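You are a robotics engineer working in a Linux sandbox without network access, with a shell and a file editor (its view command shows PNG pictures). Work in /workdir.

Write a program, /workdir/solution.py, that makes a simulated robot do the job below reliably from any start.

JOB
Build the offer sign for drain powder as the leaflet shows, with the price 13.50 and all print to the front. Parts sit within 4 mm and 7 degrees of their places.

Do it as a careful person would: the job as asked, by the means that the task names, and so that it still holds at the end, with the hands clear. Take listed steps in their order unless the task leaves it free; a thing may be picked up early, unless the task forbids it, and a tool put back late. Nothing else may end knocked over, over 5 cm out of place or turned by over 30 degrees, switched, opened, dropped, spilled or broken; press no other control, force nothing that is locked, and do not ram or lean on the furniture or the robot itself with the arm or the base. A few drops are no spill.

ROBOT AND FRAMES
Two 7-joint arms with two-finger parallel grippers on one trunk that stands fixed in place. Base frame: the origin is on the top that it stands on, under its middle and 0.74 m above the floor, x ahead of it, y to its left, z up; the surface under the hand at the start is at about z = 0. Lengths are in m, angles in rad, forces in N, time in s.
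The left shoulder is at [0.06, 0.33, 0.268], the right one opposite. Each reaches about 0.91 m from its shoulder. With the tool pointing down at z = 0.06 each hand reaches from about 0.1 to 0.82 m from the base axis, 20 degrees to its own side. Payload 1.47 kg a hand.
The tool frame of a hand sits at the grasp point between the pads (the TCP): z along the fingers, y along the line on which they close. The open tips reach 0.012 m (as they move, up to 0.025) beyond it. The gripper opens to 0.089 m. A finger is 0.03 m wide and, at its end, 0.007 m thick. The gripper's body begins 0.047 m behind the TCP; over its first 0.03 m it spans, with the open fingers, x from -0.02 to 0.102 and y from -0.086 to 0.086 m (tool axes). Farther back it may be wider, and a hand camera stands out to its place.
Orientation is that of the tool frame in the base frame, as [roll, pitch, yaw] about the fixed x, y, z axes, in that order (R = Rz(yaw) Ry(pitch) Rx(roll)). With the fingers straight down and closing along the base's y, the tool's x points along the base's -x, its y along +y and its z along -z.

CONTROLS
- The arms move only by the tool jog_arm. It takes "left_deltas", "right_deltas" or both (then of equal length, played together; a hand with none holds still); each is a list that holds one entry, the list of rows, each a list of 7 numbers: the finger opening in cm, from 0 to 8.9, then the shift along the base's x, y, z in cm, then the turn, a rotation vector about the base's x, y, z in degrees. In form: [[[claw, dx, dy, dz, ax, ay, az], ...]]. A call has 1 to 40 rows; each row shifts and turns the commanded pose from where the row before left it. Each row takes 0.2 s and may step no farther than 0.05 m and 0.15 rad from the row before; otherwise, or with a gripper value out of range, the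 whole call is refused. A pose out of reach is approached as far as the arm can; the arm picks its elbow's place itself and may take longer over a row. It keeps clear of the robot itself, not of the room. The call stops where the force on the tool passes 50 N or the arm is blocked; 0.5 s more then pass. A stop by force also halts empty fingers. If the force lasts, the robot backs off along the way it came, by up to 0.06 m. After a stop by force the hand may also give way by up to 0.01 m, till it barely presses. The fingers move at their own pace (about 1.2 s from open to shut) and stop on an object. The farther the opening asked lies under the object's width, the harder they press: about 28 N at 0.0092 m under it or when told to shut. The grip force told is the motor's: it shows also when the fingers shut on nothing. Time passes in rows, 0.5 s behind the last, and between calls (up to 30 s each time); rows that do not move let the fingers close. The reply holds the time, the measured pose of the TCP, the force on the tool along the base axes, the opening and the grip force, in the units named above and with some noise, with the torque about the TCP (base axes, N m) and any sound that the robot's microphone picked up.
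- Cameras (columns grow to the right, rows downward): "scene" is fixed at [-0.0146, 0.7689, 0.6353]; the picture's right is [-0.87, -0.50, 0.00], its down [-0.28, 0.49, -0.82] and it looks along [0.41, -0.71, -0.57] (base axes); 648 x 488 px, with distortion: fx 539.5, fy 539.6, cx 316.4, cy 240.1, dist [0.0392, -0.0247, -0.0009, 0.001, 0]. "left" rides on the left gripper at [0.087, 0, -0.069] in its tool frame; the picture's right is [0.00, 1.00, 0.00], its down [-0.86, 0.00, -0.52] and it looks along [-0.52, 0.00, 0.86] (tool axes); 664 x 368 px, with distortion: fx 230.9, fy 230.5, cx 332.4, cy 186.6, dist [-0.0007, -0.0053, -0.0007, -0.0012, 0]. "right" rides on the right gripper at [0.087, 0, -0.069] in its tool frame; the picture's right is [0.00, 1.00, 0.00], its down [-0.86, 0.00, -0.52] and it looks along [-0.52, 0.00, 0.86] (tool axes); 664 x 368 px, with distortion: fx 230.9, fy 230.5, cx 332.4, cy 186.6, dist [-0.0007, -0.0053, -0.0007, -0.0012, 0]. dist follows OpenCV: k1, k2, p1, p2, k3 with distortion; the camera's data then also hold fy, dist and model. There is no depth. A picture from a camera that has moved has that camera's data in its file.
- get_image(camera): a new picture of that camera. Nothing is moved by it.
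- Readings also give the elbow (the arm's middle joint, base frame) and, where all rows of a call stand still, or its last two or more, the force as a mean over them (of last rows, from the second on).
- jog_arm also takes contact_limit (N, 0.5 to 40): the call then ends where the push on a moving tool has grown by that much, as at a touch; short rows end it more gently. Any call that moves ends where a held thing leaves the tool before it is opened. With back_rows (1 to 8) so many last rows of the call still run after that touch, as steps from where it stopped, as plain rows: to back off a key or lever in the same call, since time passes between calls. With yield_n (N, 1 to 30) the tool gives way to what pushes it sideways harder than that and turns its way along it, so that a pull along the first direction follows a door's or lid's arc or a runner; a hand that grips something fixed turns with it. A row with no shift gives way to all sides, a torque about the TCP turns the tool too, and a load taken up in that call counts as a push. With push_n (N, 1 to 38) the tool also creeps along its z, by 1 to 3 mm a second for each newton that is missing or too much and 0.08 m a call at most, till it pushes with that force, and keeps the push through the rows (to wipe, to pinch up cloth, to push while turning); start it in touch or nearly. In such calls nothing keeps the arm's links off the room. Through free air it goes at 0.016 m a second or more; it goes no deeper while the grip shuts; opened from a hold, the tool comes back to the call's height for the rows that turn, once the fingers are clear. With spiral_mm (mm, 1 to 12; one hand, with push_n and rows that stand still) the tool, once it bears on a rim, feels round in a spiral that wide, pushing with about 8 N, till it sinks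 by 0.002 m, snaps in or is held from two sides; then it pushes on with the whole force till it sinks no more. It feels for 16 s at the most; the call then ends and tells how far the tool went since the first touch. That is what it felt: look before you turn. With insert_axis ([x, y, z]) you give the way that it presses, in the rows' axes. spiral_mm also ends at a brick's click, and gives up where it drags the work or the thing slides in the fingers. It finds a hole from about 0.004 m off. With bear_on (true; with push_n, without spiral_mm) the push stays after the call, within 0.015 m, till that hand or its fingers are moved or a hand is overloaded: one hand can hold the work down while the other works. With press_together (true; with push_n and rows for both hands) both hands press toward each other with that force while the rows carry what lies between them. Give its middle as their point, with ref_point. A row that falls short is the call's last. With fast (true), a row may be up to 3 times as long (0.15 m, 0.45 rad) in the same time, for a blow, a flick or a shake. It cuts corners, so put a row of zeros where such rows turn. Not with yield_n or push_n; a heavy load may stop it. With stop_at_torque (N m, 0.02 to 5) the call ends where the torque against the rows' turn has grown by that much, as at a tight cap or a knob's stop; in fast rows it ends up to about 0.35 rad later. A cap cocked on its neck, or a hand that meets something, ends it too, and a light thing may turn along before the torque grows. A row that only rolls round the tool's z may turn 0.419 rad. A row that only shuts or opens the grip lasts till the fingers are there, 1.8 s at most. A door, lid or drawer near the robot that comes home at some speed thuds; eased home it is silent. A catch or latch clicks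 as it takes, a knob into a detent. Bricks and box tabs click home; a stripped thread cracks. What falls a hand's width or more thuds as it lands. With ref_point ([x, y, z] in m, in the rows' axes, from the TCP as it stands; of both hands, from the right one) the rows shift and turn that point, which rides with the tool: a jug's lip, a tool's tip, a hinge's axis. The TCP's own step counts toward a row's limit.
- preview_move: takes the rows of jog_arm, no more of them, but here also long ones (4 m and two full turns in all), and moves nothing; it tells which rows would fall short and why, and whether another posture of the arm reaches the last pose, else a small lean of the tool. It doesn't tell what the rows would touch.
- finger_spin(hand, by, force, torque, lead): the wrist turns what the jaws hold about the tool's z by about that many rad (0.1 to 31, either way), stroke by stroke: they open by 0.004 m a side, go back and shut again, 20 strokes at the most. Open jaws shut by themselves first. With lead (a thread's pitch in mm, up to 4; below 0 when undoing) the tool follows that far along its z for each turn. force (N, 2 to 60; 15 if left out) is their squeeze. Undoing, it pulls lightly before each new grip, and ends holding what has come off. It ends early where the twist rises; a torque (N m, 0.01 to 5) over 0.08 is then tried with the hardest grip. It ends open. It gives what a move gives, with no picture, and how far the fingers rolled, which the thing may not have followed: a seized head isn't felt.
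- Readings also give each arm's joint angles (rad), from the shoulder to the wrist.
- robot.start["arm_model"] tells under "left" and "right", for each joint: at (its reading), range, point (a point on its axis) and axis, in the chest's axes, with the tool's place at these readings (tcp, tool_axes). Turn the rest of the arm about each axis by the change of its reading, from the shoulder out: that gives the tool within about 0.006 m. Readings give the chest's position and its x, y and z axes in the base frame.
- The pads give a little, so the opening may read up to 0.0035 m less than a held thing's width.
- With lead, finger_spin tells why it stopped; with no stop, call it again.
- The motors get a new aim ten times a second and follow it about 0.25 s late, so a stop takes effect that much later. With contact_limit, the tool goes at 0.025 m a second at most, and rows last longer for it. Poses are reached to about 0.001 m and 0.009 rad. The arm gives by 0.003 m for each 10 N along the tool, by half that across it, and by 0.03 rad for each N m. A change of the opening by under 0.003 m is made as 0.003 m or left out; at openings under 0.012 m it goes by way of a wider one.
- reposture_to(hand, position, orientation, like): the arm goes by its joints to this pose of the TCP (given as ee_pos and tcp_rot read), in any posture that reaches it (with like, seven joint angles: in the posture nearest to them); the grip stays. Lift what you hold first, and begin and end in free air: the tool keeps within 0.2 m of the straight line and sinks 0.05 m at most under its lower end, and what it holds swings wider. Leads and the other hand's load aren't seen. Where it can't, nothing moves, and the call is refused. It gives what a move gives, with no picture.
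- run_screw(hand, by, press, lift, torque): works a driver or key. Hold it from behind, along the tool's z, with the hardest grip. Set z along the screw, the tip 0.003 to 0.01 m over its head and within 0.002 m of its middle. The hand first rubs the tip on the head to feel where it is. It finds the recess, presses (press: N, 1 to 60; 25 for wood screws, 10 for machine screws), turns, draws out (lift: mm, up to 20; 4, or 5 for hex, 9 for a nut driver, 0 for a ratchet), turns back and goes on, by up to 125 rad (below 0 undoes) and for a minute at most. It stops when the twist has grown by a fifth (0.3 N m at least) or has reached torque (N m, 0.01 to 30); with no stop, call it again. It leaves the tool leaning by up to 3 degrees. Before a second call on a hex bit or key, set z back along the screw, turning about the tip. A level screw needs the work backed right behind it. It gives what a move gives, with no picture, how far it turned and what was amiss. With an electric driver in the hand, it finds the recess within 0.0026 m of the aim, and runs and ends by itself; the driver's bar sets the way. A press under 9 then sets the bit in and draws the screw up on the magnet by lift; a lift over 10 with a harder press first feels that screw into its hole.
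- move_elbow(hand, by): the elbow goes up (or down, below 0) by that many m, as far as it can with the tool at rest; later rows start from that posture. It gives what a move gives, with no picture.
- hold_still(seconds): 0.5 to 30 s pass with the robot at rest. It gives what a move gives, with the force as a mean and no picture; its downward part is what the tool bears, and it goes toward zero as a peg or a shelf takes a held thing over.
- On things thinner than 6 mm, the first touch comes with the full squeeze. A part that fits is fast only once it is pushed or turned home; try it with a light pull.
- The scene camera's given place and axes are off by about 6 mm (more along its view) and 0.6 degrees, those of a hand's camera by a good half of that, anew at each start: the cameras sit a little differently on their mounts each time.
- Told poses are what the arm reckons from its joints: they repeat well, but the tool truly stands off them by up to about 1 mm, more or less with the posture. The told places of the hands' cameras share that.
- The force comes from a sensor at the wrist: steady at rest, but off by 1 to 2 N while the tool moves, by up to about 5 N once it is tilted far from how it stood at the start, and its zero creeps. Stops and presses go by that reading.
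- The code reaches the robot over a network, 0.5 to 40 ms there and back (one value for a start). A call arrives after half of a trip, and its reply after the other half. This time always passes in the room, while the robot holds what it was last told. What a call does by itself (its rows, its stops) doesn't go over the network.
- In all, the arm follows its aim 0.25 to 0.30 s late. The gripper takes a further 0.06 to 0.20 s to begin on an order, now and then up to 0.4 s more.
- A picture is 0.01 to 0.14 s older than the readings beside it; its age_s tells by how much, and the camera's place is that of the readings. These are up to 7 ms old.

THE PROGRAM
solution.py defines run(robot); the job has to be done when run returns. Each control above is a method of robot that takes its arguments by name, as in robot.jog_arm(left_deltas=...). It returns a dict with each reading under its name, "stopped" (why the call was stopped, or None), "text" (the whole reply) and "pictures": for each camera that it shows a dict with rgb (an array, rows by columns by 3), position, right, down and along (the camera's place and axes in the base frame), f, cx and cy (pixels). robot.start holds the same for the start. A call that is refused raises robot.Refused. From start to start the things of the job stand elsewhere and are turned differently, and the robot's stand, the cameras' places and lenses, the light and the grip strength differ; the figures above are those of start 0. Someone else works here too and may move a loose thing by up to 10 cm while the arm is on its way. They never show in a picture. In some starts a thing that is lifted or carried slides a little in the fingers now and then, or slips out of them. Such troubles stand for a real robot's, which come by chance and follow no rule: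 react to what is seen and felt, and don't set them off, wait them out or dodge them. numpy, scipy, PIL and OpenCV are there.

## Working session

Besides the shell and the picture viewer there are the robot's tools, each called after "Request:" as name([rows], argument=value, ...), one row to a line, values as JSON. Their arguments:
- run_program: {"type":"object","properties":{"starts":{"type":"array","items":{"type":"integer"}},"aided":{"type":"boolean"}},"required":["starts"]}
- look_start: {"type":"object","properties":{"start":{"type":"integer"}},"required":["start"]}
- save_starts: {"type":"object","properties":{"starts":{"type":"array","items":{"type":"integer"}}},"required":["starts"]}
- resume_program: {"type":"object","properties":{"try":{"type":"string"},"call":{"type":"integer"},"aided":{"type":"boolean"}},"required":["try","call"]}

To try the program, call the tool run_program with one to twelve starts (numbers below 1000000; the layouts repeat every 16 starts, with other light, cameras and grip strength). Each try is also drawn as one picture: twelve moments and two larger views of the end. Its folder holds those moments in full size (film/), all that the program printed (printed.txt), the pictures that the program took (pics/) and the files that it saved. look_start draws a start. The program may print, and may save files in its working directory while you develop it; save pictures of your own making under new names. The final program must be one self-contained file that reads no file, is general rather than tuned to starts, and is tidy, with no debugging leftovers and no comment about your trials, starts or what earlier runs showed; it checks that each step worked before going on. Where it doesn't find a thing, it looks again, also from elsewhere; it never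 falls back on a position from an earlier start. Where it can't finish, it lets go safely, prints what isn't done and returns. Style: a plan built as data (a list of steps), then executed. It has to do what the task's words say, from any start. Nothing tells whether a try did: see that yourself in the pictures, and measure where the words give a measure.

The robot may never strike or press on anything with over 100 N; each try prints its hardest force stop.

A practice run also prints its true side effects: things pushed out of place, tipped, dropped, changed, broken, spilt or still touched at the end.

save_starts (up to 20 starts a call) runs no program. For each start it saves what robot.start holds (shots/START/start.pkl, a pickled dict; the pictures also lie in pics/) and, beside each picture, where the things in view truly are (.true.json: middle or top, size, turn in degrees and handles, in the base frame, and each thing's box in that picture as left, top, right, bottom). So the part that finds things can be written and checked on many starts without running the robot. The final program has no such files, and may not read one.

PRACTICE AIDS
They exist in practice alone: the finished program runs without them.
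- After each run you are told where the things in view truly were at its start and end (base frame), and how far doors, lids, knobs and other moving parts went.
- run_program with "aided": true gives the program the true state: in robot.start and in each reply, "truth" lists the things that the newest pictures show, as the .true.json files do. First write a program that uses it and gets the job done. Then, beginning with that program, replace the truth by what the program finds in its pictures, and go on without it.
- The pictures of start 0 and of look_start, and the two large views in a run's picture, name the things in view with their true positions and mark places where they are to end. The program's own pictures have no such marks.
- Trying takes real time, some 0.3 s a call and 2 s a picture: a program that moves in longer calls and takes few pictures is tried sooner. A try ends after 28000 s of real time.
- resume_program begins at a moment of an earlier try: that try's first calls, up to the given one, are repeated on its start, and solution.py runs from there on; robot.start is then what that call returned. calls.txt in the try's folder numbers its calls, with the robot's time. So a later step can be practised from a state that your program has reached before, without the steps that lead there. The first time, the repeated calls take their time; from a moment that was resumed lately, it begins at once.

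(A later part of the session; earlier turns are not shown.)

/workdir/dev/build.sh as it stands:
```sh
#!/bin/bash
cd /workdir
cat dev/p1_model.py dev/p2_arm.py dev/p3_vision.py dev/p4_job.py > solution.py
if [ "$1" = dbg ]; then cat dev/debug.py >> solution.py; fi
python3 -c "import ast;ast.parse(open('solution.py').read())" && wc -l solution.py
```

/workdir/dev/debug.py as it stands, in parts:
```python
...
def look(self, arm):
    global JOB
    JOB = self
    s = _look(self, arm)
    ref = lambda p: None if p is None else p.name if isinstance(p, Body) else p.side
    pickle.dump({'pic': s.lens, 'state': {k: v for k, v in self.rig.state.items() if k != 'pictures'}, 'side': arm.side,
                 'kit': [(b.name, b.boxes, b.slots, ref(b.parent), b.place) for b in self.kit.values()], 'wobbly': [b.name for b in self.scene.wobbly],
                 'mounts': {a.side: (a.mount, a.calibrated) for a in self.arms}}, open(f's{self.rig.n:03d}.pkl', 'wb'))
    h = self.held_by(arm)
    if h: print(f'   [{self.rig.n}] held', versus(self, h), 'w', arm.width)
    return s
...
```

```bash
cd /workdir && cat dev/p3_vision.py
```

```text
# ---------------------------------------------------------------- pictures

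def ramp(values, low, high):
    return np.clip((values - low) / (high - low), 0, 1)


def lookup(image, pixels):
    """An image's values between its pixels, for any array of (column, row)."""
    flat = pixels.reshape(-1, 2).astype(np.float32)
    count = len(flat)
    flat = np.vstack([flat, np.zeros((-count % 1000 or 1000, 2), np.float32)]).reshape(-1, 1000, 2)
    values = cv2.remap(image, flat, None, cv2.INTER_LINEAR, borderMode=cv2.BORDER_REPLICATE)
    return values.reshape(-1, *image.shape[2:])[:count].reshape(pixels.shape[:-1] + image.shape[2:])


class Shot:
    """A picture of a hand's camera, in colours relative to the table's, and the robot at that time."""

    def __init__(self, picture, arm):
        self.lens, self.arm = picture, arm
        axes = np.transpose([picture[name] for name in ("right", "down", "along")])
        self.told = frame(picture["position"], Rotation.from_matrix(axes).as_rotvec())
        self.drift = np.eye(4)
        self.tools = {each: each.pose for each in arm.rig.arms.values()}
        self.robot = [block for each in self.tools for block in each.blocks()
                      if distances(self.told[None, :3, 3], [block])[0] > 0.01] + TRUNK
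        self.image = cv2.GaussianBlur(picture["rgb"].astype(np.float32), (0, 0), 0.6)
        self.image /= self._table_colour()

    def _table_colour(self):
        spots = np.mgrid[0:0.55:0.01, -0.6:0.6:0.01, 0:1].reshape(3, -1).T
        pixels, seen = self.sight(spots)
        weights = np.linalg.norm(spots[seen] - self.camera[:3, 3], axis=1) ** -2.0
        colours = lookup(self.image, pixels[seen]) + 1
        plain = colours.max(axis=1) < 1.5 * colours.min(axis=1)
        order = np.flatnonzero(plain)[colours[plain].sum(axis=1).argsort()]
        share = np.cumsum(weights[order]) / weights[order].sum()
        return np.median(colours[order[(share > 0.5) & (share < 0.8)]], axis=0)

    @property
    def camera(self):
        return self.told @ self.arm.mount @ self.drift

    def pose_of(self, thing):
        """Where a body or a hand was when the picture was taken."""
        if isinstance(thing, Arm):
            return self.tools[thing]
        return thing.place if thing.parent is None else self.pose_of(thing.parent) @ thing.place

    def project(self, points):
        """Pixels and depths of points."""
        local = apply(inverse(self.camera), points)
        depth = local[..., 2]
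        x, y = (np.clip(local[..., k] / np.maximum(depth, 1e-3), -2.5, 2.5) for k in (0, 1))
        k1, k2, p1, p2, k3 = self.lens.get("dist", np.zeros(5))
        r2 = x * x + y * y
        radial = 1 + r2 * (k1 + r2 * (k2 + r2 * k3))
        bent_x = x * radial + 2 * p1 * x * y + p2 * (r2 + 2 * x * x)
        bent_y = y * radial + p1 * (r2 + 2 * y * y) + 2 * p2 * x * y
        pixels = np.stack([self.lens["f"] * bent_x + self.lens["cx"],
                           self.lens.get("fy", self.lens["f"]) * bent_y + self.lens["cy"]], axis=-1)
        return pixels, np.where(r2 < 4.5, depth, -1.0)

    def sight(self, points, bodies=()):
        """Pixels of points, and which of them the picture shows past the robot and these bodies."""
        pixels, depth = self.project(points)
        rows, columns = self.image.shape[:2]
        seen = (depth > 0.02) & (pixels > 4).all(axis=1) & (pixels < (columns - 5, rows - 24)).all(axis=1)
        blocks = self.robot + [block for body in bodies for block in body.blocks(self.pose_of(body))]
        seen[seen] = ~hidden(self.camera[:3, 3], points[seen], blocks)
        return pixels, seen


class Trace(NamedTuple):
    """Points on a body's edges, and where a picture shows those edges."""
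    shot: Shot
    body: Body
    points: np.ndarray
    normals: np.ndarray
    found: np.ndarray
    lengths: np.ndarray
    strengths: np.ndarray

    def errors(self):
        pixels = self.shot.project(apply(self.shot.pose_of(self.body), self.points))[0]
        return ((pixels - self.found) * self.normals).sum(axis=1)


def trace(shot, body, bodies, reach):
    """Searches across a body's edges, so many pixels far, for steps in the picture."""
    pose = shot.pose_of(body)
    start, end, *faces = body.edges.transpose(1, 0, 2)
    view = apply(inverse(pose), shot.camera[:3, 3]) - (start + end) / 2
    distance = np.linalg.norm(view, axis=1)
    least, most = np.sort([(view * face).sum(axis=1) / distance for face in faces], axis=0)
    clear = ((most > 0.03) & (least < 0.03)) | ((least > 0.25) & (reach < 2))
    length = np.linalg.norm(end - start, axis=1)
    pixel = distance / shot.lens["f"]
    counts = np.where(clear & (length > 4 * pixel), np.maximum((length / pixel - 4) // 3, 1), 0).astype(int)
    edge = np.repeat(np.arange(len(counts)), counts)
    rank = np.arange(len(edge)) - np.repeat(np.cumsum(counts) - counts, counts) - (counts[edge] - 1) / 2
    stride = (3 * pixel / length)[edge, None] * (end - start)[edge]
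    points = (start + end)[edge] / 2 + rank[:, None] * stride

    pixels, seen = shot.sight(apply(pose, points), bodies)
    points, pixels = points[seen], pixels[seen]
    along = shot.project(apply(pose, points + stride[seen]))[0] - pixels
    lengths = np.linalg.norm(along, axis=1) + 1e-9
    along /= lengths[:, None]
    normals = along[:, ::-1] * (1, -1)
    offsets = np.arange(-reach - 0.75, reach + 0.8, 0.25)
    probes = (pixels[:, None, None] + offsets[:, None, None] * normals[:, None, None]
              + np.array([-1, 0, 1])[:, None] * along[:, None, None])
    profiles = lookup(shot.image, probes).mean(axis=2)
    steps, offsets = np.linalg.norm(profiles[:, 4:] - profiles[:, :-4], axis=2), offsets[3:-3]
    before, here, after = steps[:, :-2], steps[:, 1:-1], steps[:, 2:]
    peaks = np.where((here > before) & (here >= after), here * np.exp(-(offsets / reach) ** 2), 0)
    best = np.arange(len(points)), peaks.argmax(axis=1)
    bend = np.minimum(before[best] - 2 * here[best] + after[best], -1e-6)
    shifts = offsets[best[1]] + np.clip(0.125 * (before[best] - after[best]) / bend, -0.25, 0.25)
    strengths = np.where(peaks[best] > 0, ramp(here[best], 0.025, 0.13), 0)
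    return Trace(shot, body, points, normals, pixels + shifts[:, None] * normals, lengths, strengths)


class Unknown:
    """A pose that a fit may change: owner.name, by about these amounts along and about its own axes."""

    def __init__(self, owner, name, millimetres, degrees, anchor=None):
        self.owner, self.name = owner, name
        self.spread = np.r_[np.ones(3) * millimetres / 1000, np.ones(3) * np.radians(degrees)] + 1e-6
        self.anchor = self.value if anchor is None else anchor

    @property
    def value(self):
        return getattr(self.owner, self.name)

    def axes(self, shot, body):
        """Its frame in the room and the way it shifts the body in the shot; None if it doesn't."""
        if isinstance(self.owner, Body):
            return (shot.pose_of(self.owner), 1) if body.rides_on(self.owner) else None
        return (shot.camera, -1) if self.owner in (shot, shot.arm) else None


def fit(shots, traced, unknowns, bodies, reaches):
    """Changes the unknowns till the traced bodies' edges lie on the steps in the pictures."""
    stiffness = np.concatenate([unknown.spread for unknown in unknowns]) ** -2.0
    for reach in reaches:
        traces = [trace(shot, body, bodies, reach) for shot in shots for body in traced]
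        for _ in range(3):
            strays = np.concatenate([twist(inverse(each.anchor) @ each.value) for each in unknowns])
            matrix, pull = np.diag(stiffness), -stiffness * strays
            for each in traces:
                shot, errors = each.shot, each.errors()
                weights = (each.strengths ** 2 * np.minimum(each.lengths / 3, 1) / 0.6
                           / (1 + (errors / max(0.35, reach / 4)) ** 2))
                points = apply(shot.pose_of(each.body), each.points)
                local = apply(inverse(shot.camera), points)
                inward = -(each.normals * local[:, :2]).sum(axis=1) / local[:, 2]
                gradient = (np.c_[each.normals, inward] * shot.lens["f"] / local[:, 2:]) @ shot.camera[:3, :3].T
                slopes = np.zeros((len(points), len(stiffness)))
                for k, unknown in enumerate(unknowns):
                    if found := unknown.axes(shot, each.body):
                        pose, sign = found
                        moments = np.cross(points - pose[:3, 3], gradient)
                        slopes[:, 6 * k:6 * k + 6] = sign * np.c_[gradient @ pose[:3, :3], moments @ pose[:3, :3]]
                matrix += slopes.T @ (weights[:, None] * slopes)
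                pull -= slopes.T @ (weights * errors)
            for unknown, step in zip(unknowns, np.linalg.solve(matrix, pull).reshape(-1, 6)):
                setattr(unknown.owner, unknown.name, unknown.value @ frame(step[:3], step[3:]))


def outline_match(shots, body, bodies):
    """The share of a body's outline that the pictures bear out, and its length in view, in pixels."""
    traces = [trace(shot, body, bodies, 2) for shot in shots]
    in_view = sum(each.lengths.sum() for each in traces)
    matched = sum(each.lengths @ ((np.abs(each.errors()) < 1) * ramp(each.strengths, 0, 0.3)) for each in traces)
    return matched / max(in_view, 1), in_view


def surface_colours(shot, body, bodies):
    """Colours at spots on a body's faces, the area of each in pixels, and its box's colour."""
    spots, areas, names = [], [], []
    grid = np.mgrid[-0.75:0.76:0.25, -0.75:0.76:0.25].reshape(2, -1).T
    for box in body.boxes:
        pose, half = box.block(shot.pose_of(body))
        view = apply(inverse(pose), shot.camera[:3, 3])
        for axis in range(3):
            face = np.insert(grid, axis, np.sign(view[axis]), axis=1) * half
            height = max(abs(view[axis]) - half[axis], 0)
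            area = 4 * np.delete(half, axis).prod() / len(grid) * shot.lens["f"] ** 2
            spots.append(apply(pose, face))
            areas.append(area * height / np.linalg.norm(view - face, axis=1) ** 3)
            names += [box.colour] * len(grid)
    pixels, seen = shot.sight(np.vstack(spots), bodies)
    return lookup(shot.image, pixels[seen]), np.concatenate(areas)[seen], np.array(names)[seen]


def likeness(colours, name):
    """From 0 to 1, how well colours go by a name."""
    light = colours.mean(axis=-1)
    red, green, blue = np.moveaxis(np.log(colours + 0.02), -1, 0)
    warm, sunny = red - green, green - blue
    plain = ramp(np.abs(warm), 0.5, 0.25) * ramp(np.abs(sunny), 0.5, 0.25)
    if name == "red":
        return ramp(warm, 0.3, 0.6) * ramp(sunny - warm, 0, -0.3)
    if name == "yellow":
        return ramp(np.maximum(warm, sunny), 0.25, 0.5)
    if name == "printed":
        return ramp(np.abs(warm + 0.03), 0.06, 0.14)
    if name == "dark":
        return plain * ramp(light, 0.7, 0.55)
    if name == "table":
        return plain * ramp(light, 0.55, 0.72) * ramp(light, 1.27, 1.15)
    return plain * ramp(light, 0.45, 0.62)


def colour_match(shots, body, bodies):
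    """How well the pictures show a body's colours where it is thought to be; a half if it is unseen."""
    colours, areas, names = map(np.concatenate, zip(*[surface_colours(shot, body, bodies) for shot in shots]))
    matches = []
    for name in {box.colour for box in body.boxes}:
        weights = np.minimum(areas[names == name], 10)
        matches.append((weights @ likeness(colours[names == name], name) + 2.5) / (weights.sum() + 5))
    return min(matches)


CELL = 0.004
FIELD = np.moveaxis(np.mgrid[-0.1:0.7:CELL, -0.76:0.76:CELL], 0, -1)


def plan_view(shots, height, colour, bodies):
    """Maps of a level plane: how well each cell is seen, and that times a colour, bare table and sharp steps."""
    spots = np.insert(FIELD.reshape(-1, 2), 2, height, axis=1)
    maps = np.zeros((4, len(spots)), np.float32)
    for shot in shots:
        pixels, seen = shot.sight(spots, bodies)
        view = shot.camera[:3, 3] - spots[seen]
        weights = (view[:, 2] / np.linalg.norm(view, axis=1)) ** 3
        colours = lookup(shot.image, pixels)
        green = np.log(colours[:, 1] + 0.05).reshape(FIELD.shape[:2])
        steps = ramp(np.hypot(*np.gradient(green)).ravel()[seen], 0.07, 0.25)
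        maps[:, seen] += weights * [np.ones(len(view)), likeness(colours[seen], colour),
                                    likeness(colours[seen], "table"), steps]
    taken = [TRUNK[1]] + [body.blocks()[0] for body in bodies if body.parent is None]
    maps[:, distances(spots * (1, 1, 0) + (0, 0, 0.01), taken) < 0.012] = 0
    return maps.reshape(-1, *FIELD.shape[:2])


def candidates(shots, body, bodies, count):
    """The poses, up to a half turn, where the table shows the most of a patch like the body's foot."""
    foot = body.boxes[0]
    weight, coloured, bare, steps = plan_view(shots, foot.top, foot.colour, bodies)
    yaws = np.radians(np.arange(0, 180, 5))
    span = int(np.hypot(foot.width, foot.depth) / 2 / CELL) + 6
    dx, dy = np.mgrid[-span:span + 1, -span:span + 1] * CELL
    scores = np.ones((len(yaws), *weight.shape), np.float32)
    for score, yaw in zip(scores, yaws):
        outside = np.maximum(np.abs(dx * np.cos(yaw) + dy * np.sin(yaw)) - foot.width / 2,
                             np.abs(dy * np.cos(yaw) - dx * np.sin(yaw)) - foot.depth / 2)
        for region, wanted, power in [(outside < 0, 0.3 * coloured + 0.7 * (weight - bare), 3),
                                      ((outside > 0) & (outside < 0.014), bare, 1),
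                                      (np.abs(outside) < 0.7 * CELL, steps, 1)]:
            kernel = np.float32(region / region.sum())
            score *= (cv2.filter2D(wanted, -1, kernel) / (cv2.filter2D(weight, -1, kernel) + 0.04)) ** power
    poses, least = [], max(0.02, 0.3 * scores.max())
    for _ in range(count):
        turn, row, column = np.unravel_index(scores.argmax(), scores.shape)
        if scores[turn, row, column] > least:
            poses.append(frame((*FIELD[row, column], 0), (0, 0, yaws[turn])))
        scores[:, np.linalg.norm(FIELD - FIELD[row, column], axis=2) < 0.02] = 0
    return poses


def bridge_contrast(shots, head, bodies):
    """How much lighter the middle of the head's front row is than that of its slotted back row."""
    spots = np.array([(x, y, head.boxes[0].top) for y in (TILE_ROW, CARD_ROW) for x in (-0.003, 0, 0.003)])
    contrast = 0.0
    for shot in shots:
        pixels, seen = shot.sight(apply(shot.pose_of(head), spots), bodies)
        if seen.all():
            front, back = lookup(shot.image, pixels)[:, 0].reshape(2, 3).mean(axis=1)
            contrast += np.log((front + 0.02) / (back + 0.02))
    return contrast


GLYPHS = """
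    ..####.. ...##... .#####.. .#####.. .######. ######## ..####..
    .##..##. ..###... .#...##. .#...##. .##..... ......## .##..##.
    .##..##. ...##... .....##. .....##. .##..... .....##. .##..##.
    ##....## ...##... .....##. .....##. .#####.. .....##. .##..##.
    ##....## ...##... ....##.. ..####.. .....##. ....##.. ..####..
    ##....## ...##... ....##.. .....##. ......## ....##.. .##..##.
    ##....## ...##... ...##... ......## ......## ...##... ##....##
    .##..##. ...##... ..##.... ......## ......## ...##... ##....##
    .##..##. ...##... .##..... .#...##. .#...##. ..##.... .##..##.
    ..####.. ..####.. .######. .#####.. .#####.. ..##.... ..####..
"""
FIGURES = "0123578"


def standardised(patch):
    """A patch of print without its shading from top to bottom, scaled to unit length."""
    rows = np.arange(len(patch))
    patch = patch - np.polyval(np.polyfit(rows, patch.mean(axis=1), 1), rows)[:, None]
    return np.float32(patch / (np.linalg.norm(patch) + 1e-9))


def figure_scores(shot, tile, bodies):
    """How like each of the figures a tile's front is; None if the picture doesn't show it well."""
    pose = shot.pose_of(tile)
    z, x = np.mgrid[0.0635:0.018:-0.001, -0.0135:0.014:0.001]
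    pixels, seen = shot.sight(apply(pose, np.c_[x.ravel(), np.full(x.size, -0.0026), z.ravel()]), bodies)
    pixels = pixels.reshape(*x.shape, 2)
    if seen.mean() < 0.9 or cv2.contourArea(np.float32(pixels[[0, 0, -1, -1], [0, -1, -1, 0]])) < 120:
        return None
    ink = -np.log(lookup(shot.image, pixels)[..., 1] + 0.05)
    cells = np.array([[[mark == "#" for mark in row] for row in line.split()] for line in GLYPHS.split("\n")[1:-1]])
    scores = []
    for glyph in np.float32(cells.transpose(1, 0, 2)):
        shape = standardised(cv2.GaussianBlur(cv2.resize(glyph, (22, 40)), (0, 0), 1.5))
        scores.append(max((standardised(ink[row:row + 40, column:column + 22]) * shape).sum()
                          for row in range(7) for column in range(7)))
    return np.array(scores)


# ---------------------------------------------------------------- the table

WIDE, NARROW = (12, 8, 5, 3, 2), (3, 2, 1.5, 1.5)
FOUND = 0.45


def on_table(body, millimetres=10, degrees=6):
    return Unknown(body, "place", (millimetres, millimetres, 0), (0, 0, degrees))


def near_table(body):
    """Leaves room for the error of the arm that carries the camera."""
    return Unknown(body, "place", (3, 3, 0.7), (0.12, 0.12, 2), levelled(body.place))


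def drifts(shots):
    """How far each camera may be from its told place: less once its mount is measured."""
    unknowns = []
    for shot in shots:
        shot.drift = np.eye(4)
        unknowns.append(Unknown(shot, "drift", *((0.4, 0.04) if shot.arm.calibrated else (4, 0.4))))
    return unknowns


class Scene:
    """What is known of the things on the table."""

    def __init__(self):
        self.kit = make_kit()
        self.wobbly = []

    @property
    def bodies(self):
        return [body for body in self.kit.values() if body.located]

    def load_of(self, body):
        """The body and all that rides on it."""
        return [each for each in self.kit.values() if each.rides_on(body)]

    def rating(self, shots, body):
        """From 0 to 1, how well the pictures bear out a body with its load."""
        bodies = self.bodies
        outline, in_view = outline_match(shots, body, bodies)
        parts = [colour_match(shots, part, bodies) * (0.5 + 0.5 * outline_match(shots, part, bodies)[0])
                 for part in self.load_of(body) if part is not body]
        return (outline * ramp(in_view, 20, 60) * colour_match(shots, body, bodies)
                * (0.4 + 0.6 * np.mean(parts or [1])))

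    def search(self, shots, body):
        """Seeks a body that stands on the table. Returns its rating; a poor one leaves it unlocated."""
        body.put(None)
        foot = body.boxes[0]
        turns = 4 if foot.width == foot.depth else 2
        best, best_pose = 0.0, None
        for pose in candidates(shots, body, self.bodies, 6):
            for turn in range(turns):
                body.put(pose @ frame(turn=(0, 0, 2 * np.pi * turn / turns)))
                fit(shots, [body], [on_table(body), *drifts(shots)], self.bodies, WIDE + NARROW[2:])
                rating = self.rating(shots, body)
                if body.name == "head":
                    rating *= 1 if bridge_contrast(shots, body, self.bodies) >= 0 else 0.5
                if rating > best:
                    best, best_pose = rating, body.pose
            if best > 0.65:
                break
        body.put(best_pose if best >= FOUND else None)
        drifts(shots)
        return best

    def calibrate(self, shots, reaches=WIDE + NARROW):
        """Measures how the cameras sit on their hands, from several views of the located things."""
        standing = [body for body in self.bodies if body.parent is None]
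        arms = list(dict.fromkeys(shot.arm for shot in shots))
        for arm in arms:
            arm.calibrated = True
        mounts = [Unknown(arm, "mount", (3, 3, 6), 0.4, np.eye(4)) for arm in arms]
        fit(shots, standing, [*mounts, *drifts(shots), *map(on_table, standing)], self.bodies, reaches)

    def follow(self, shot, root):
        """Fits a thing that stands on the table to a new picture. Returns whether it is about where it was."""
        bodies, load = self.bodies, self.load_of(root)
        loose = [body for body in self.wobbly if body in load]
        before = [(body, body.place) for body in (root, *loose)]
        fit([shot], [root, *loose], [near_table(root)], bodies, (5, 3, 2))
        unknowns = [near_table(root)] + [Unknown(body, "place", 0.4, (0.6, 0.6, 1.5)) for body in loose]
        fit([shot], [root, *loose], unknowns, bodies, NARROW)
        matches, lengths = np.transpose([outline_match([shot], body, bodies) for body in (root, *loose)])
        if lengths.sum() > 60 and matches @ lengths > 0.6 * lengths.sum() and colour_match([shot], root, bodies) > 0.45:
            return True
        for body, place in before:
            body.place = place
        return False

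    def rename(self, body, name):
        self.kit[name] = self.kit.pop(body.name)
        body.name = name

    def read_figures(self, shot):
        """Names the tiles after their print. Returns whether that was clear."""
        tiles = self.load_of(self.kit["figure holder"])[1:]
        scores = [figure_scores(shot, tile, self.bodies) for tile in tiles]
        if any(each is None for each in scores):
            return False
        rows, columns = linear_sum_assignment(scores, maximize=True)
        if np.array(scores)[rows, columns].min() < 0.45:
            return False
        for row, column in zip(rows, columns):
            self.rename(tiles[row], f"figure {FIGURES[column]}")
        return True

    def read_cards(self, shots):
        """Names the brown card for drain powder and the blue one for floor cleaner. Returns whether that was clear."""
        cards = [body for body in self.bodies if body.boxes[0].colour == "printed"]
        warmth = []
        for card in cards:
            colours, areas, _ = map(np.concatenate, zip(*[surface_colours(shot, card, self.bodies) for shot in shots]))
            warmth.append(areas @ np.log((colours[:, 0] + 0.02) / (colours[:, 2] + 0.02)) / (areas.sum() + 20))
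        if np.ptp(warmth) < 0.25:
            return False
        for k, name in zip(np.argsort(warmth), ("floor cleaner card", "drain powder card")):
            self.rename(cards[k], name)
        return True
```

```bash
cd /workdir && cat dev/p4_job.py
```

```text
# ---------------------------------------------------------------- the job

class Fitting(NamedTuple):
    """Where a part goes: its foot in the host's frame, and how deep the two overlap there."""
    part: str
    host: str
    seat: tuple
    depth: float


GRIP_DEPTH = 0.006
OVERVIEWS = [(0.32, 0.27, -180), (0.25, 0.1, 0)]
FURTHER_VIEWS = [(0.42, 0.1, -180), (0.3, 0.45, 0), (0.3, 0.2, -90), (0.3, 0.2, 90), (0.25, 0.55, -180)]
BASE_VIEWS = [(0.24, -270), (0.19, -180), (0.17, -90)]
RIM_TRIES = [(0, 0), (0, 0), (1.5, 0), (-1.5, 0), (0, 1.2), (0, -1.2), (3, 0), (-3, 0)]


def opening_for(part):
    return part.size[1] + 0.024


def holds_for(part):
    """Ways to take a part by its faces, as the tool's pose in its frame, with a cost; cheapest first."""
    width, _, height = part.size
    holds = []
    for pitch, shift, flip in itertools.product((0, 15, 30, 40), (0, 0.012, -0.012, 0.03, -0.03), (0, np.pi)):
        if abs(shift) <= max(width / 2 - 0.02, 0):
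            hold = frame((shift, 0, height - GRIP_DEPTH), (0, 0, flip)) @ DOWN @ frame(turn=(0, np.radians(pitch), 0))
            holds.append((pitch / 20 + 25 * abs(shift), hold))
    return sorted(holds, key=lambda each: each[0])


class Job:
    def __init__(self, robot):
        self.rig, self.scene = Rig(robot), Scene()
        self.arms, self.kit = list(self.rig.arms.values()), self.scene.kit

    # ------------------------------------------------------------ getting about

    def held_by(self, arm):
        return next((body for body in self.kit.values() if body.parent is arm), None)

    def obstacles(self, but=None):
        return [block for body in self.scene.bodies if body is not but and body.root.parent is None
                for block in body.blocks()]

    def clear_height(self, pose, part=None, hold=None):
        """The height of the TCP at which a hand, and the part it holds so, pass just over all things."""
        hand = hand_blocks(pose, 0) + (part.blocks(pose @ inverse(hold)) if part else [])
        tallest = max([0.13] + [edge_points([block], 1)[:, 2].max() for block in self.obstacles(part)])
        return tallest + 0.02 + pose[2, 3] - edge_points(hand, 1)[:, 2].min()

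    def travel(self, arm, goal):
        """Takes a hand with its load over all things to a pose, once the other hand is out of the way."""
        self.park(arm.other)
        self.cross(arm, goal)

    def cross(self, arm, goal):
        part = self.held_by(arm)
        load = (part, inverse(part.place)) if part else ()
        arm.travel(goal, max(self.clear_height(pose, *load) for pose in (arm.pose, goal)) + 0.07)

    def park(self, arm):
        goal = hand_down(0.27, arm.sign * 0.57, 0.4, -np.pi / 2)
        if not arm.is_at(goal, 0.01, 0.1):
            self.cross(arm, goal)

    # ------------------------------------------------------------ looking

    def look(self, arm):
        return Shot(self.rig.call("get_image", camera=arm.side)["pictures"][arm.side], arm)

    def looks(self, views):
        """A picture from each pair of arm and pose that can be reached."""
        for arm, pose in views:
            if np.isfinite(arm.postures_for([pose])[1]):
                self.travel(arm, pose)
                yield self.look(arm)

    def overviews(self, arms, spots):
        return [(arm, hand_down(x, arm.sign * y, 0.4, np.radians(yaw))) for arm in arms for x, y, yaw in spots]

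    def views_round(self, arm, spot):
        """Views of a spot on the table from four sides."""
        poses = [hand_down(*spot[:2], 0.38, yaw) @ frame((0.08, 0, 0)) for yaw in np.radians([-180, 0, -90, 90])]
        return [(each, pose) for each in (arm, arm.other) for pose in poses]

    def find(self, body, shots, views):
        """Locates a body in the pictures at hand or, failing that, in new ones from the views."""
        more = self.looks(views)
        while len(shots) < 2 or self.scene.search(shots, body) < FOUND:
            shot = next(more, None)
            if shot is None:
                raise Trouble(f"the {body.name} is not to be found")
            shots = [*shots[-2:], shot]

    def survey(self):
        """Finds all things and measures both cameras' mounts."""
        base, shots = self.kit["base"], []
        for arm in self.arms:
            arm.rise(0.33)
        for arm in self.arms:
            own = list(self.looks(self.overviews([arm], OVERVIEWS)))
            self.find(base, own, self.overviews([arm], FURTHER_VIEWS))
            x, y = base.pose[:2, 3]
            own += self.looks([(arm, hand_down(x, y, z, np.radians(yaw))) for z, yaw in BASE_VIEWS])
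            self.scene.calibrate(own)
            shots += own
        for name in ("head", "card holder", "figure holder", "post holder"):
            self.find(self.kit[name], shots, self.overviews(self.arms[::-1], FURTHER_VIEWS))
        self.scene.calibrate(shots, NARROW)
        self.read_print(self.kit["card holder"], lambda shot: self.scene.read_cards([shot]), shots)
        self.read_print(self.kit["figure holder"], self.scene.read_figures)

    def front_views(self, body, height=0.03):
        """Views of a body's print, with the nearer arm first."""
        arms = sorted(self.arms, key=lambda arm: -arm.sign * body.pose[1, 3])
        views = []
        for arm, slope, side in itertools.product(arms, (42, 30), (0, 25, -25)):
            pose = (body.pose @ frame((0, 0, height), (0, 0, np.radians(90 + side))) @ DOWN
                    @ frame(turn=(0, np.radians(25 - slope), 0)) @ frame((0.033, 0, -0.22)))
            views.append((arm, raised(pose, max(self.clear_height(pose) - pose[2, 3], 0))))
        return views

    def read_print(self, holder, read, shots=()):
        if any(read(shot) for shot in shots):
            return
        for shot in self.looks(self.front_views(holder)):
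            if not self.scene.follow(shot, holder):
                self.find_again(shot.arm, holder)
            elif read(shot):
                return
        raise Trouble(f"the print in the {holder.name} cannot be read")

    def find_again(self, arm, root):
        """Looks round for a thing that is not where it was."""
        views = self.views_round(arm, root.pose[:3, 3]) + self.overviews(self.arms, OVERVIEWS + FURTHER_VIEWS)
        self.find(root, [], views)

    # ------------------------------------------------------------ taking

    def choose_hold(self, part, seat):
        """The arm and the hold that serve best both where the part is and at its seat."""
        things, opening = self.obstacles(part), opening_for(part)
        best, choice = np.inf, None
        for cost, hold in holds_for(part):
            ends = [part.pose @ hold, seat @ hold]
            if cost >= best:
                break
            gap = min(gap_between(hand_blocks(pose, opening), things) for pose in ends)
            if gap < 0.002:
                continue
            for arm in self.arms:
                total = cost + 100 * max(0.012 - gap, 0)
                for pose in ends:
                    top = self.clear_height(pose, part, hold) + 0.07
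                    if total < best:
                        heights = np.linspace(pose[2, 3], top, 4)
                        total += arm.postures_for([at_height(pose, z) for z in heights], things)[1]
                if total < best:
                    best, choice = total, (arm, hold)
        if choice is None:
            raise Trouble(f"no hand reaches the {part.name}")
        return choice

    def take(self, part, seat):
        """Picks a part up and returns the arm that holds it."""
        arm, hold = self.choose_hold(part, seat)
        root = part.root
        above = at_height(part.pose @ hold, self.clear_height(part.pose @ hold))
        self.travel(arm, above)
        arm.set_claw(opening_for(part))
        for lift in (0.04, 0):
            if not self.scene.follow(self.look(arm), root):
                self.find_again(arm, root)
                raise Trouble(f"the {root.name} has been moved")
            goal = raised(part.pose @ hold, lift)
            arm.move(at_height(goal, arm.aim[2, 3]))
            arm.move(goal, **({} if lift else {"contact_limit": 6}))
        arm.set_claw(0)
        if not max(part.size[1] - 0.004, 0.001) < arm.width < part.size[1] + 0.002:
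            raise Trouble(f"the fingers did not close on the {part.name}")
        off = twist(hold @ inverse(arm.pose) @ part.pose) * (1, 0, 1, 0, 1, 0)
        part.put(arm.pose @ inverse(hold) @ frame(off[:3], off[3:]), arm)
        self.look(arm)
        arm.move(raised(arm.aim, 0.035), contact_limit=12)
        return arm

    # ------------------------------------------------------------ fitting

    def sight_host(self, arm, part, host):
        shot = self.look(arm)
        if not self.scene.follow(shot, host.root):
            self.find_again(arm, host.root)
            raise Trouble(f"the {host.root.name} has been moved")

    def insert(self, arm, part, host, fitting):
        """Brings a held part over its seat and lowers it home."""
        def tool_at(height, aside=(0, 0)):
            return host.pose @ frame(np.add(fitting.seat, (*aside, height))) @ inverse(part.place)

        blind = part.name == "head"
        high = at_height(tool_at(0), self.clear_height(tool_at(0), part, inverse(part.place)))
        side = -0.09 * np.sign(high[0, 1]) if blind else 0
        self.travel(arm, high @ frame((0, side, 0)))
        self.sight_host(arm, part, host)
        arm.move(at_height(tool_at(0), arm.aim[2, 3]))
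        for aside in np.array(RIM_TRIES) / 1000:
            arm.move(tool_at(fitting.depth + 0.01))
            if not blind:
                self.sight_host(arm, part, host)
            arm.move(tool_at(fitting.depth + 0.005, aside))
            arm.jog(arm.rows_to(tool_at(-0.001, aside), step=0.001), contact_limit=4)
            if (inverse(host.pose) @ part.pose)[2, 3] - fitting.seat[2] < fitting.depth - 0.006:
                return
        raise Trouble(f"the {part.name} does not go in")

    def assemble(self, fitting):
        part, host = self.kit[fitting.part], self.kit[fitting.host]
        for _ in range(4):
            try:
                arm = part.parent if isinstance(part.parent, Arm) else self.take(part, host.pose @ frame(fitting.seat))
                self.insert(arm, part, host, fitting)
                break
            except Trouble as trouble:
                print(f"{trouble}; trying again")
                for arm in self.arms:
                    if not self.held_by(arm) and arm.claw == 0:
                        arm.set_claw(opening_for(part))
        else:
            raise Trouble("it failed four times")
        arm.set_claw(opening_for(part))
        part.parent, part.place = host, frame(fitting.seat)
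        if part.name in ("post", "head"):
            self.scene.wobbly.append(part)
        arm.move(raised(arm.aim, 0.05))
        self.scene.follow(self.look(arm), host.root)

    def inspect(self):
        sign = self.kit["base"]
        shot = next(self.looks(self.front_views(sign, 0.15)))
        self.scene.follow(shot, sign)

    def finish(self):
        for arm in self.arms:
            self.park(arm)


PRICE = "1350"
FITTINGS = [Fitting("drain powder card", "base", (0, -0.04, 0.014), 0.0105),
            Fitting("post", "base", (0, 0.012, 0.014), 0.028),
            Fitting("head", "post", (0, 0, 0.1), 0.02),
            *(Fitting(f"figure {figure}", "head", (x, TILE_ROW, 0.026), 0.014) for figure, x in zip(PRICE, TILE_SLOTS)),
            Fitting("offer card", "head", (0, CARD_ROW, 0.024), 0.016)]
PLAN = [("find the parts", Job.survey, ()),
        *((f"fit the {fitting.part}", Job.assemble, (fitting,)) for fitting in FITTINGS),
        ("check the sign", Job.inspect, ())]


def run(robot):
    job = Job(robot)
    for done, (task, action, arguments) in enumerate(PLAN):
        try:
            action(job, *arguments)
        except Trouble as trouble:
            print(f"Stopped, as {trouble}. Not done: {', '.join(step[0] for step in PLAN[done:])}.")
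            break
        print(f"Done: {task}.")
    job.finish()
```

```bash
cd /workdir && sed -i "s/(b.name, b.boxes, b.slots, ref(b.parent), b.place)/(b.name, [tuple(x) for x in b.boxes], [tuple(x) for x in b.slots], ref(b.parent), b.place)/" dev/debug.py && dev/build.sh dbg
```

```text
1226 solution.py
```

Request:
run_program(starts=[0], aided=true)

```text
start 0: the program ran to its end; ended at 392 s after 315 calls; force stops 0; side effects: none; picture: runs/012_start0/film.png
truly, at the start (base frame, m): sign post middle [0.37, 0.211, 0.066], turned -57.0 degrees; sign head middle [0.133, -0.136, 0.02], turned -63.0 degrees; figure one tile middle [0.403, 0.403, 0.038], turned -68.0 degrees; figure three tile middle [0.382, 0.453, 0.038], turned -68.0 degrees; figure five tile middle [0.307, 0.451, 0.038], turned -68.0 degrees; figure zero tile middle [0.369, 0.301, 0.038], turned -68.0 degrees; offer card middle [0.465, -0.199, 0.067], turned -80.0 degrees; drain powder card middle [0.381, -0.123, 0.036], turned -80.0 degrees; leaflet middle [0.627, 0.025, 0.133], turned -86.0 degrees; figure seven tile middle [0.424, 0.353, 0.038], turned -68.0 degrees; figure two tile middle [0.349, 0.351, 0.038], turned -68.0 degrees; figure eight tile middle [0.328, 0.401, 0.038], turned -68.0 degrees; sign base middle [0.32, 0.05, 0.021], turned -90.0 degrees; figure holder middle [0.371, 0.389, 0.009], turned -68.0 degrees; card holder middle [0.425, -0.176, 0.011], turned -80.0 degrees; post holder middle [0.37, 0.211, 0.015], turned -57.0 degrees
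truly, at the end (base frame, m): sign post middle [0.332, 0.05, 0.074], turned -90.0 degrees; sign head middle [0.332, 0.05, 0.134], turned -91.0 degrees; figure one tile middle [0.324, 0.113, 0.173], turned -91.0 degrees; figure three tile middle [0.323, 0.074, 0.173], turned -91.0 degrees; figure five tile middle [0.322, 0.026, 0.173], turned -91.0 degrees; figure zero tile middle [0.322, -0.013, 0.173], turned -91.0 degrees; offer card middle [0.342, 0.049, 0.2], turned -91.0 degrees; drain powder card middle [0.28, 0.05, 0.04], turned -90.0 degrees; figure eight tile middle [0.327, 0.4, 0.038], turned -67.0 degrees; figure two tile middle [0.347, 0.35, 0.038], turned -67.0 degrees; figure holder middle [0.369, 0.389, 0.009], turned -67.0 degrees; figure seven tile middle [0.422, 0.352, 0.038], turned -67.0 degrees
figure 0 left shift 0.0 tool z [ 0.  0. -1.] x [-1.  0.  0.]
   [251] follow True figure holder by [-1.9  0.2  0.6] 0.97 figure holder err [-2.6  0.1 -0.1] yaw -0.0 tilt 0 |
   [254] follow True figure holder by [ 1.  -0.4 -0.7] 1.00 figure holder err [-1.7 -0.3 -0.8] yaw 0.1 tilt 0 |
   [258] held figure 0 err [-1.1 -0.6 -0.8] yaw 0.2 tilt 0 w 0.0047
   [265] held figure 0 err [-0.6  0.7 -0.7] yaw 0.2 tilt 1 w 0.0047
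   [265] follow True base by [-0.  -0.2 -0.2] 0.99 base err [-1.7  1.3  0.3] yaw 0.2 tilt 0 | 0.00 post err [-1.6  1.3  0.2] yaw -0.2 tilt 0 | 1.00 head err [-1.4  1.3  0.3] yaw -0.0 tilt 0 |
   [268] held figure 0 err [-0.5  0.2 -1. ] yaw 0.2 tilt 1 w 0.0047
   [268] follow True base by [ 0.1 -0.3 -0.2] 0.97 base err [-1.6  1.   0.1] yaw 0.2 tilt 0 | 0.00 post err [-1.6  1.   0. ] yaw -0.3 tilt 0 | 0.98 head err [-1.4  1.   0.2] yaw -0.1 tilt 0 |
   [270] in [ 0.3 -0.3 -0.8] F [ 0.3  0.5 -0.6] t 333.9
   [273] follow True base by [0.1 0.5 0.1] 0.99 base err [-1.6  1.5  0.2] yaw 0.2 tilt 0 | 0.00 post err [-1.5  1.6  0.2] yaw -0.5 tilt 0 | 0.91 head err [-1.4  1.6  0.3] yaw 0.4 tilt 0 |
Done: fit the figure 0.
   [273] hold offer card right shift 0.0 tool z [ 0.  0. -1.] x [-1.  0.  0.]
   [282] follow True card holder by [-0.5 -0.4 -0.2] 0.96 card holder err [ 0.7  0.  -0.3] yaw 0.2 tilt 0 |
   [285] follow True card holder by [-0.1  0.5 -0.3] 0.94 card holder err [ 0.6  0.5 -0.6] yaw 0.2 tilt 0 |
   [289] held offer card err [-0.1  0.1 -1.1] yaw 0.3 tilt 0 w 0.0031
   [296] held offer card err [ 0.1  1.1 -1.4] yaw -0.4 tilt 0 w 0.0027
   [296] follow True base by [ 1.8 -1.1 -0.1] 0.94 base err [0.2 0.4 0.1] yaw 0.1 tilt 0 | 0.00 post err [ 0.1  0.2 -0.1] yaw -0.7 tilt 0 | 0.96 head err [ 0.1 -0.1 -0. ] yaw 0.1 tilt 0 |
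   [299] held offer card err [ 0.1  0.6 -0.6] yaw 0.1 tilt 1 w 0.0027
   [299] follow True base by [ 0.1 -0.3  0.4] 1.00 base err [0.3 0.  0.4] yaw 0.2 tilt 0 | 0.00 post err [0.2 0.  0.2] yaw -0.6 tilt 0 | 1.00 head err [ 0.3 -0.2  0.3] yaw 0.1 tilt 0 |
   [301] in [-0.1  0.1 -0.7] F [-0.6  0.2  0.2] t 373.5
   [304] follow True base by [ 0.1  0.2 -0. ] 0.96 base err [0.4 0.2 0.4] yaw 0.1 tilt 0 | 0.00 post err [0.3 0.1 0.2] yaw -0.7 tilt 0 | 0.95 head err [ 0.3 -0.2  0.2] yaw 0.2 tilt 0 |
Done: fit the offer card.
   [312] follow True base by [-2.4  1.2 -0.9] 1.00 base err [-2.   1.4 -0.5] yaw 0.6 tilt 0 | 0.91 post err [-1.7  1.4 -0.8] yaw -0.1 tilt 0 | 0.97 head err [-1.4  1.3 -0.9] yaw 0.7 tilt 0 |
Done: check the sign.
```

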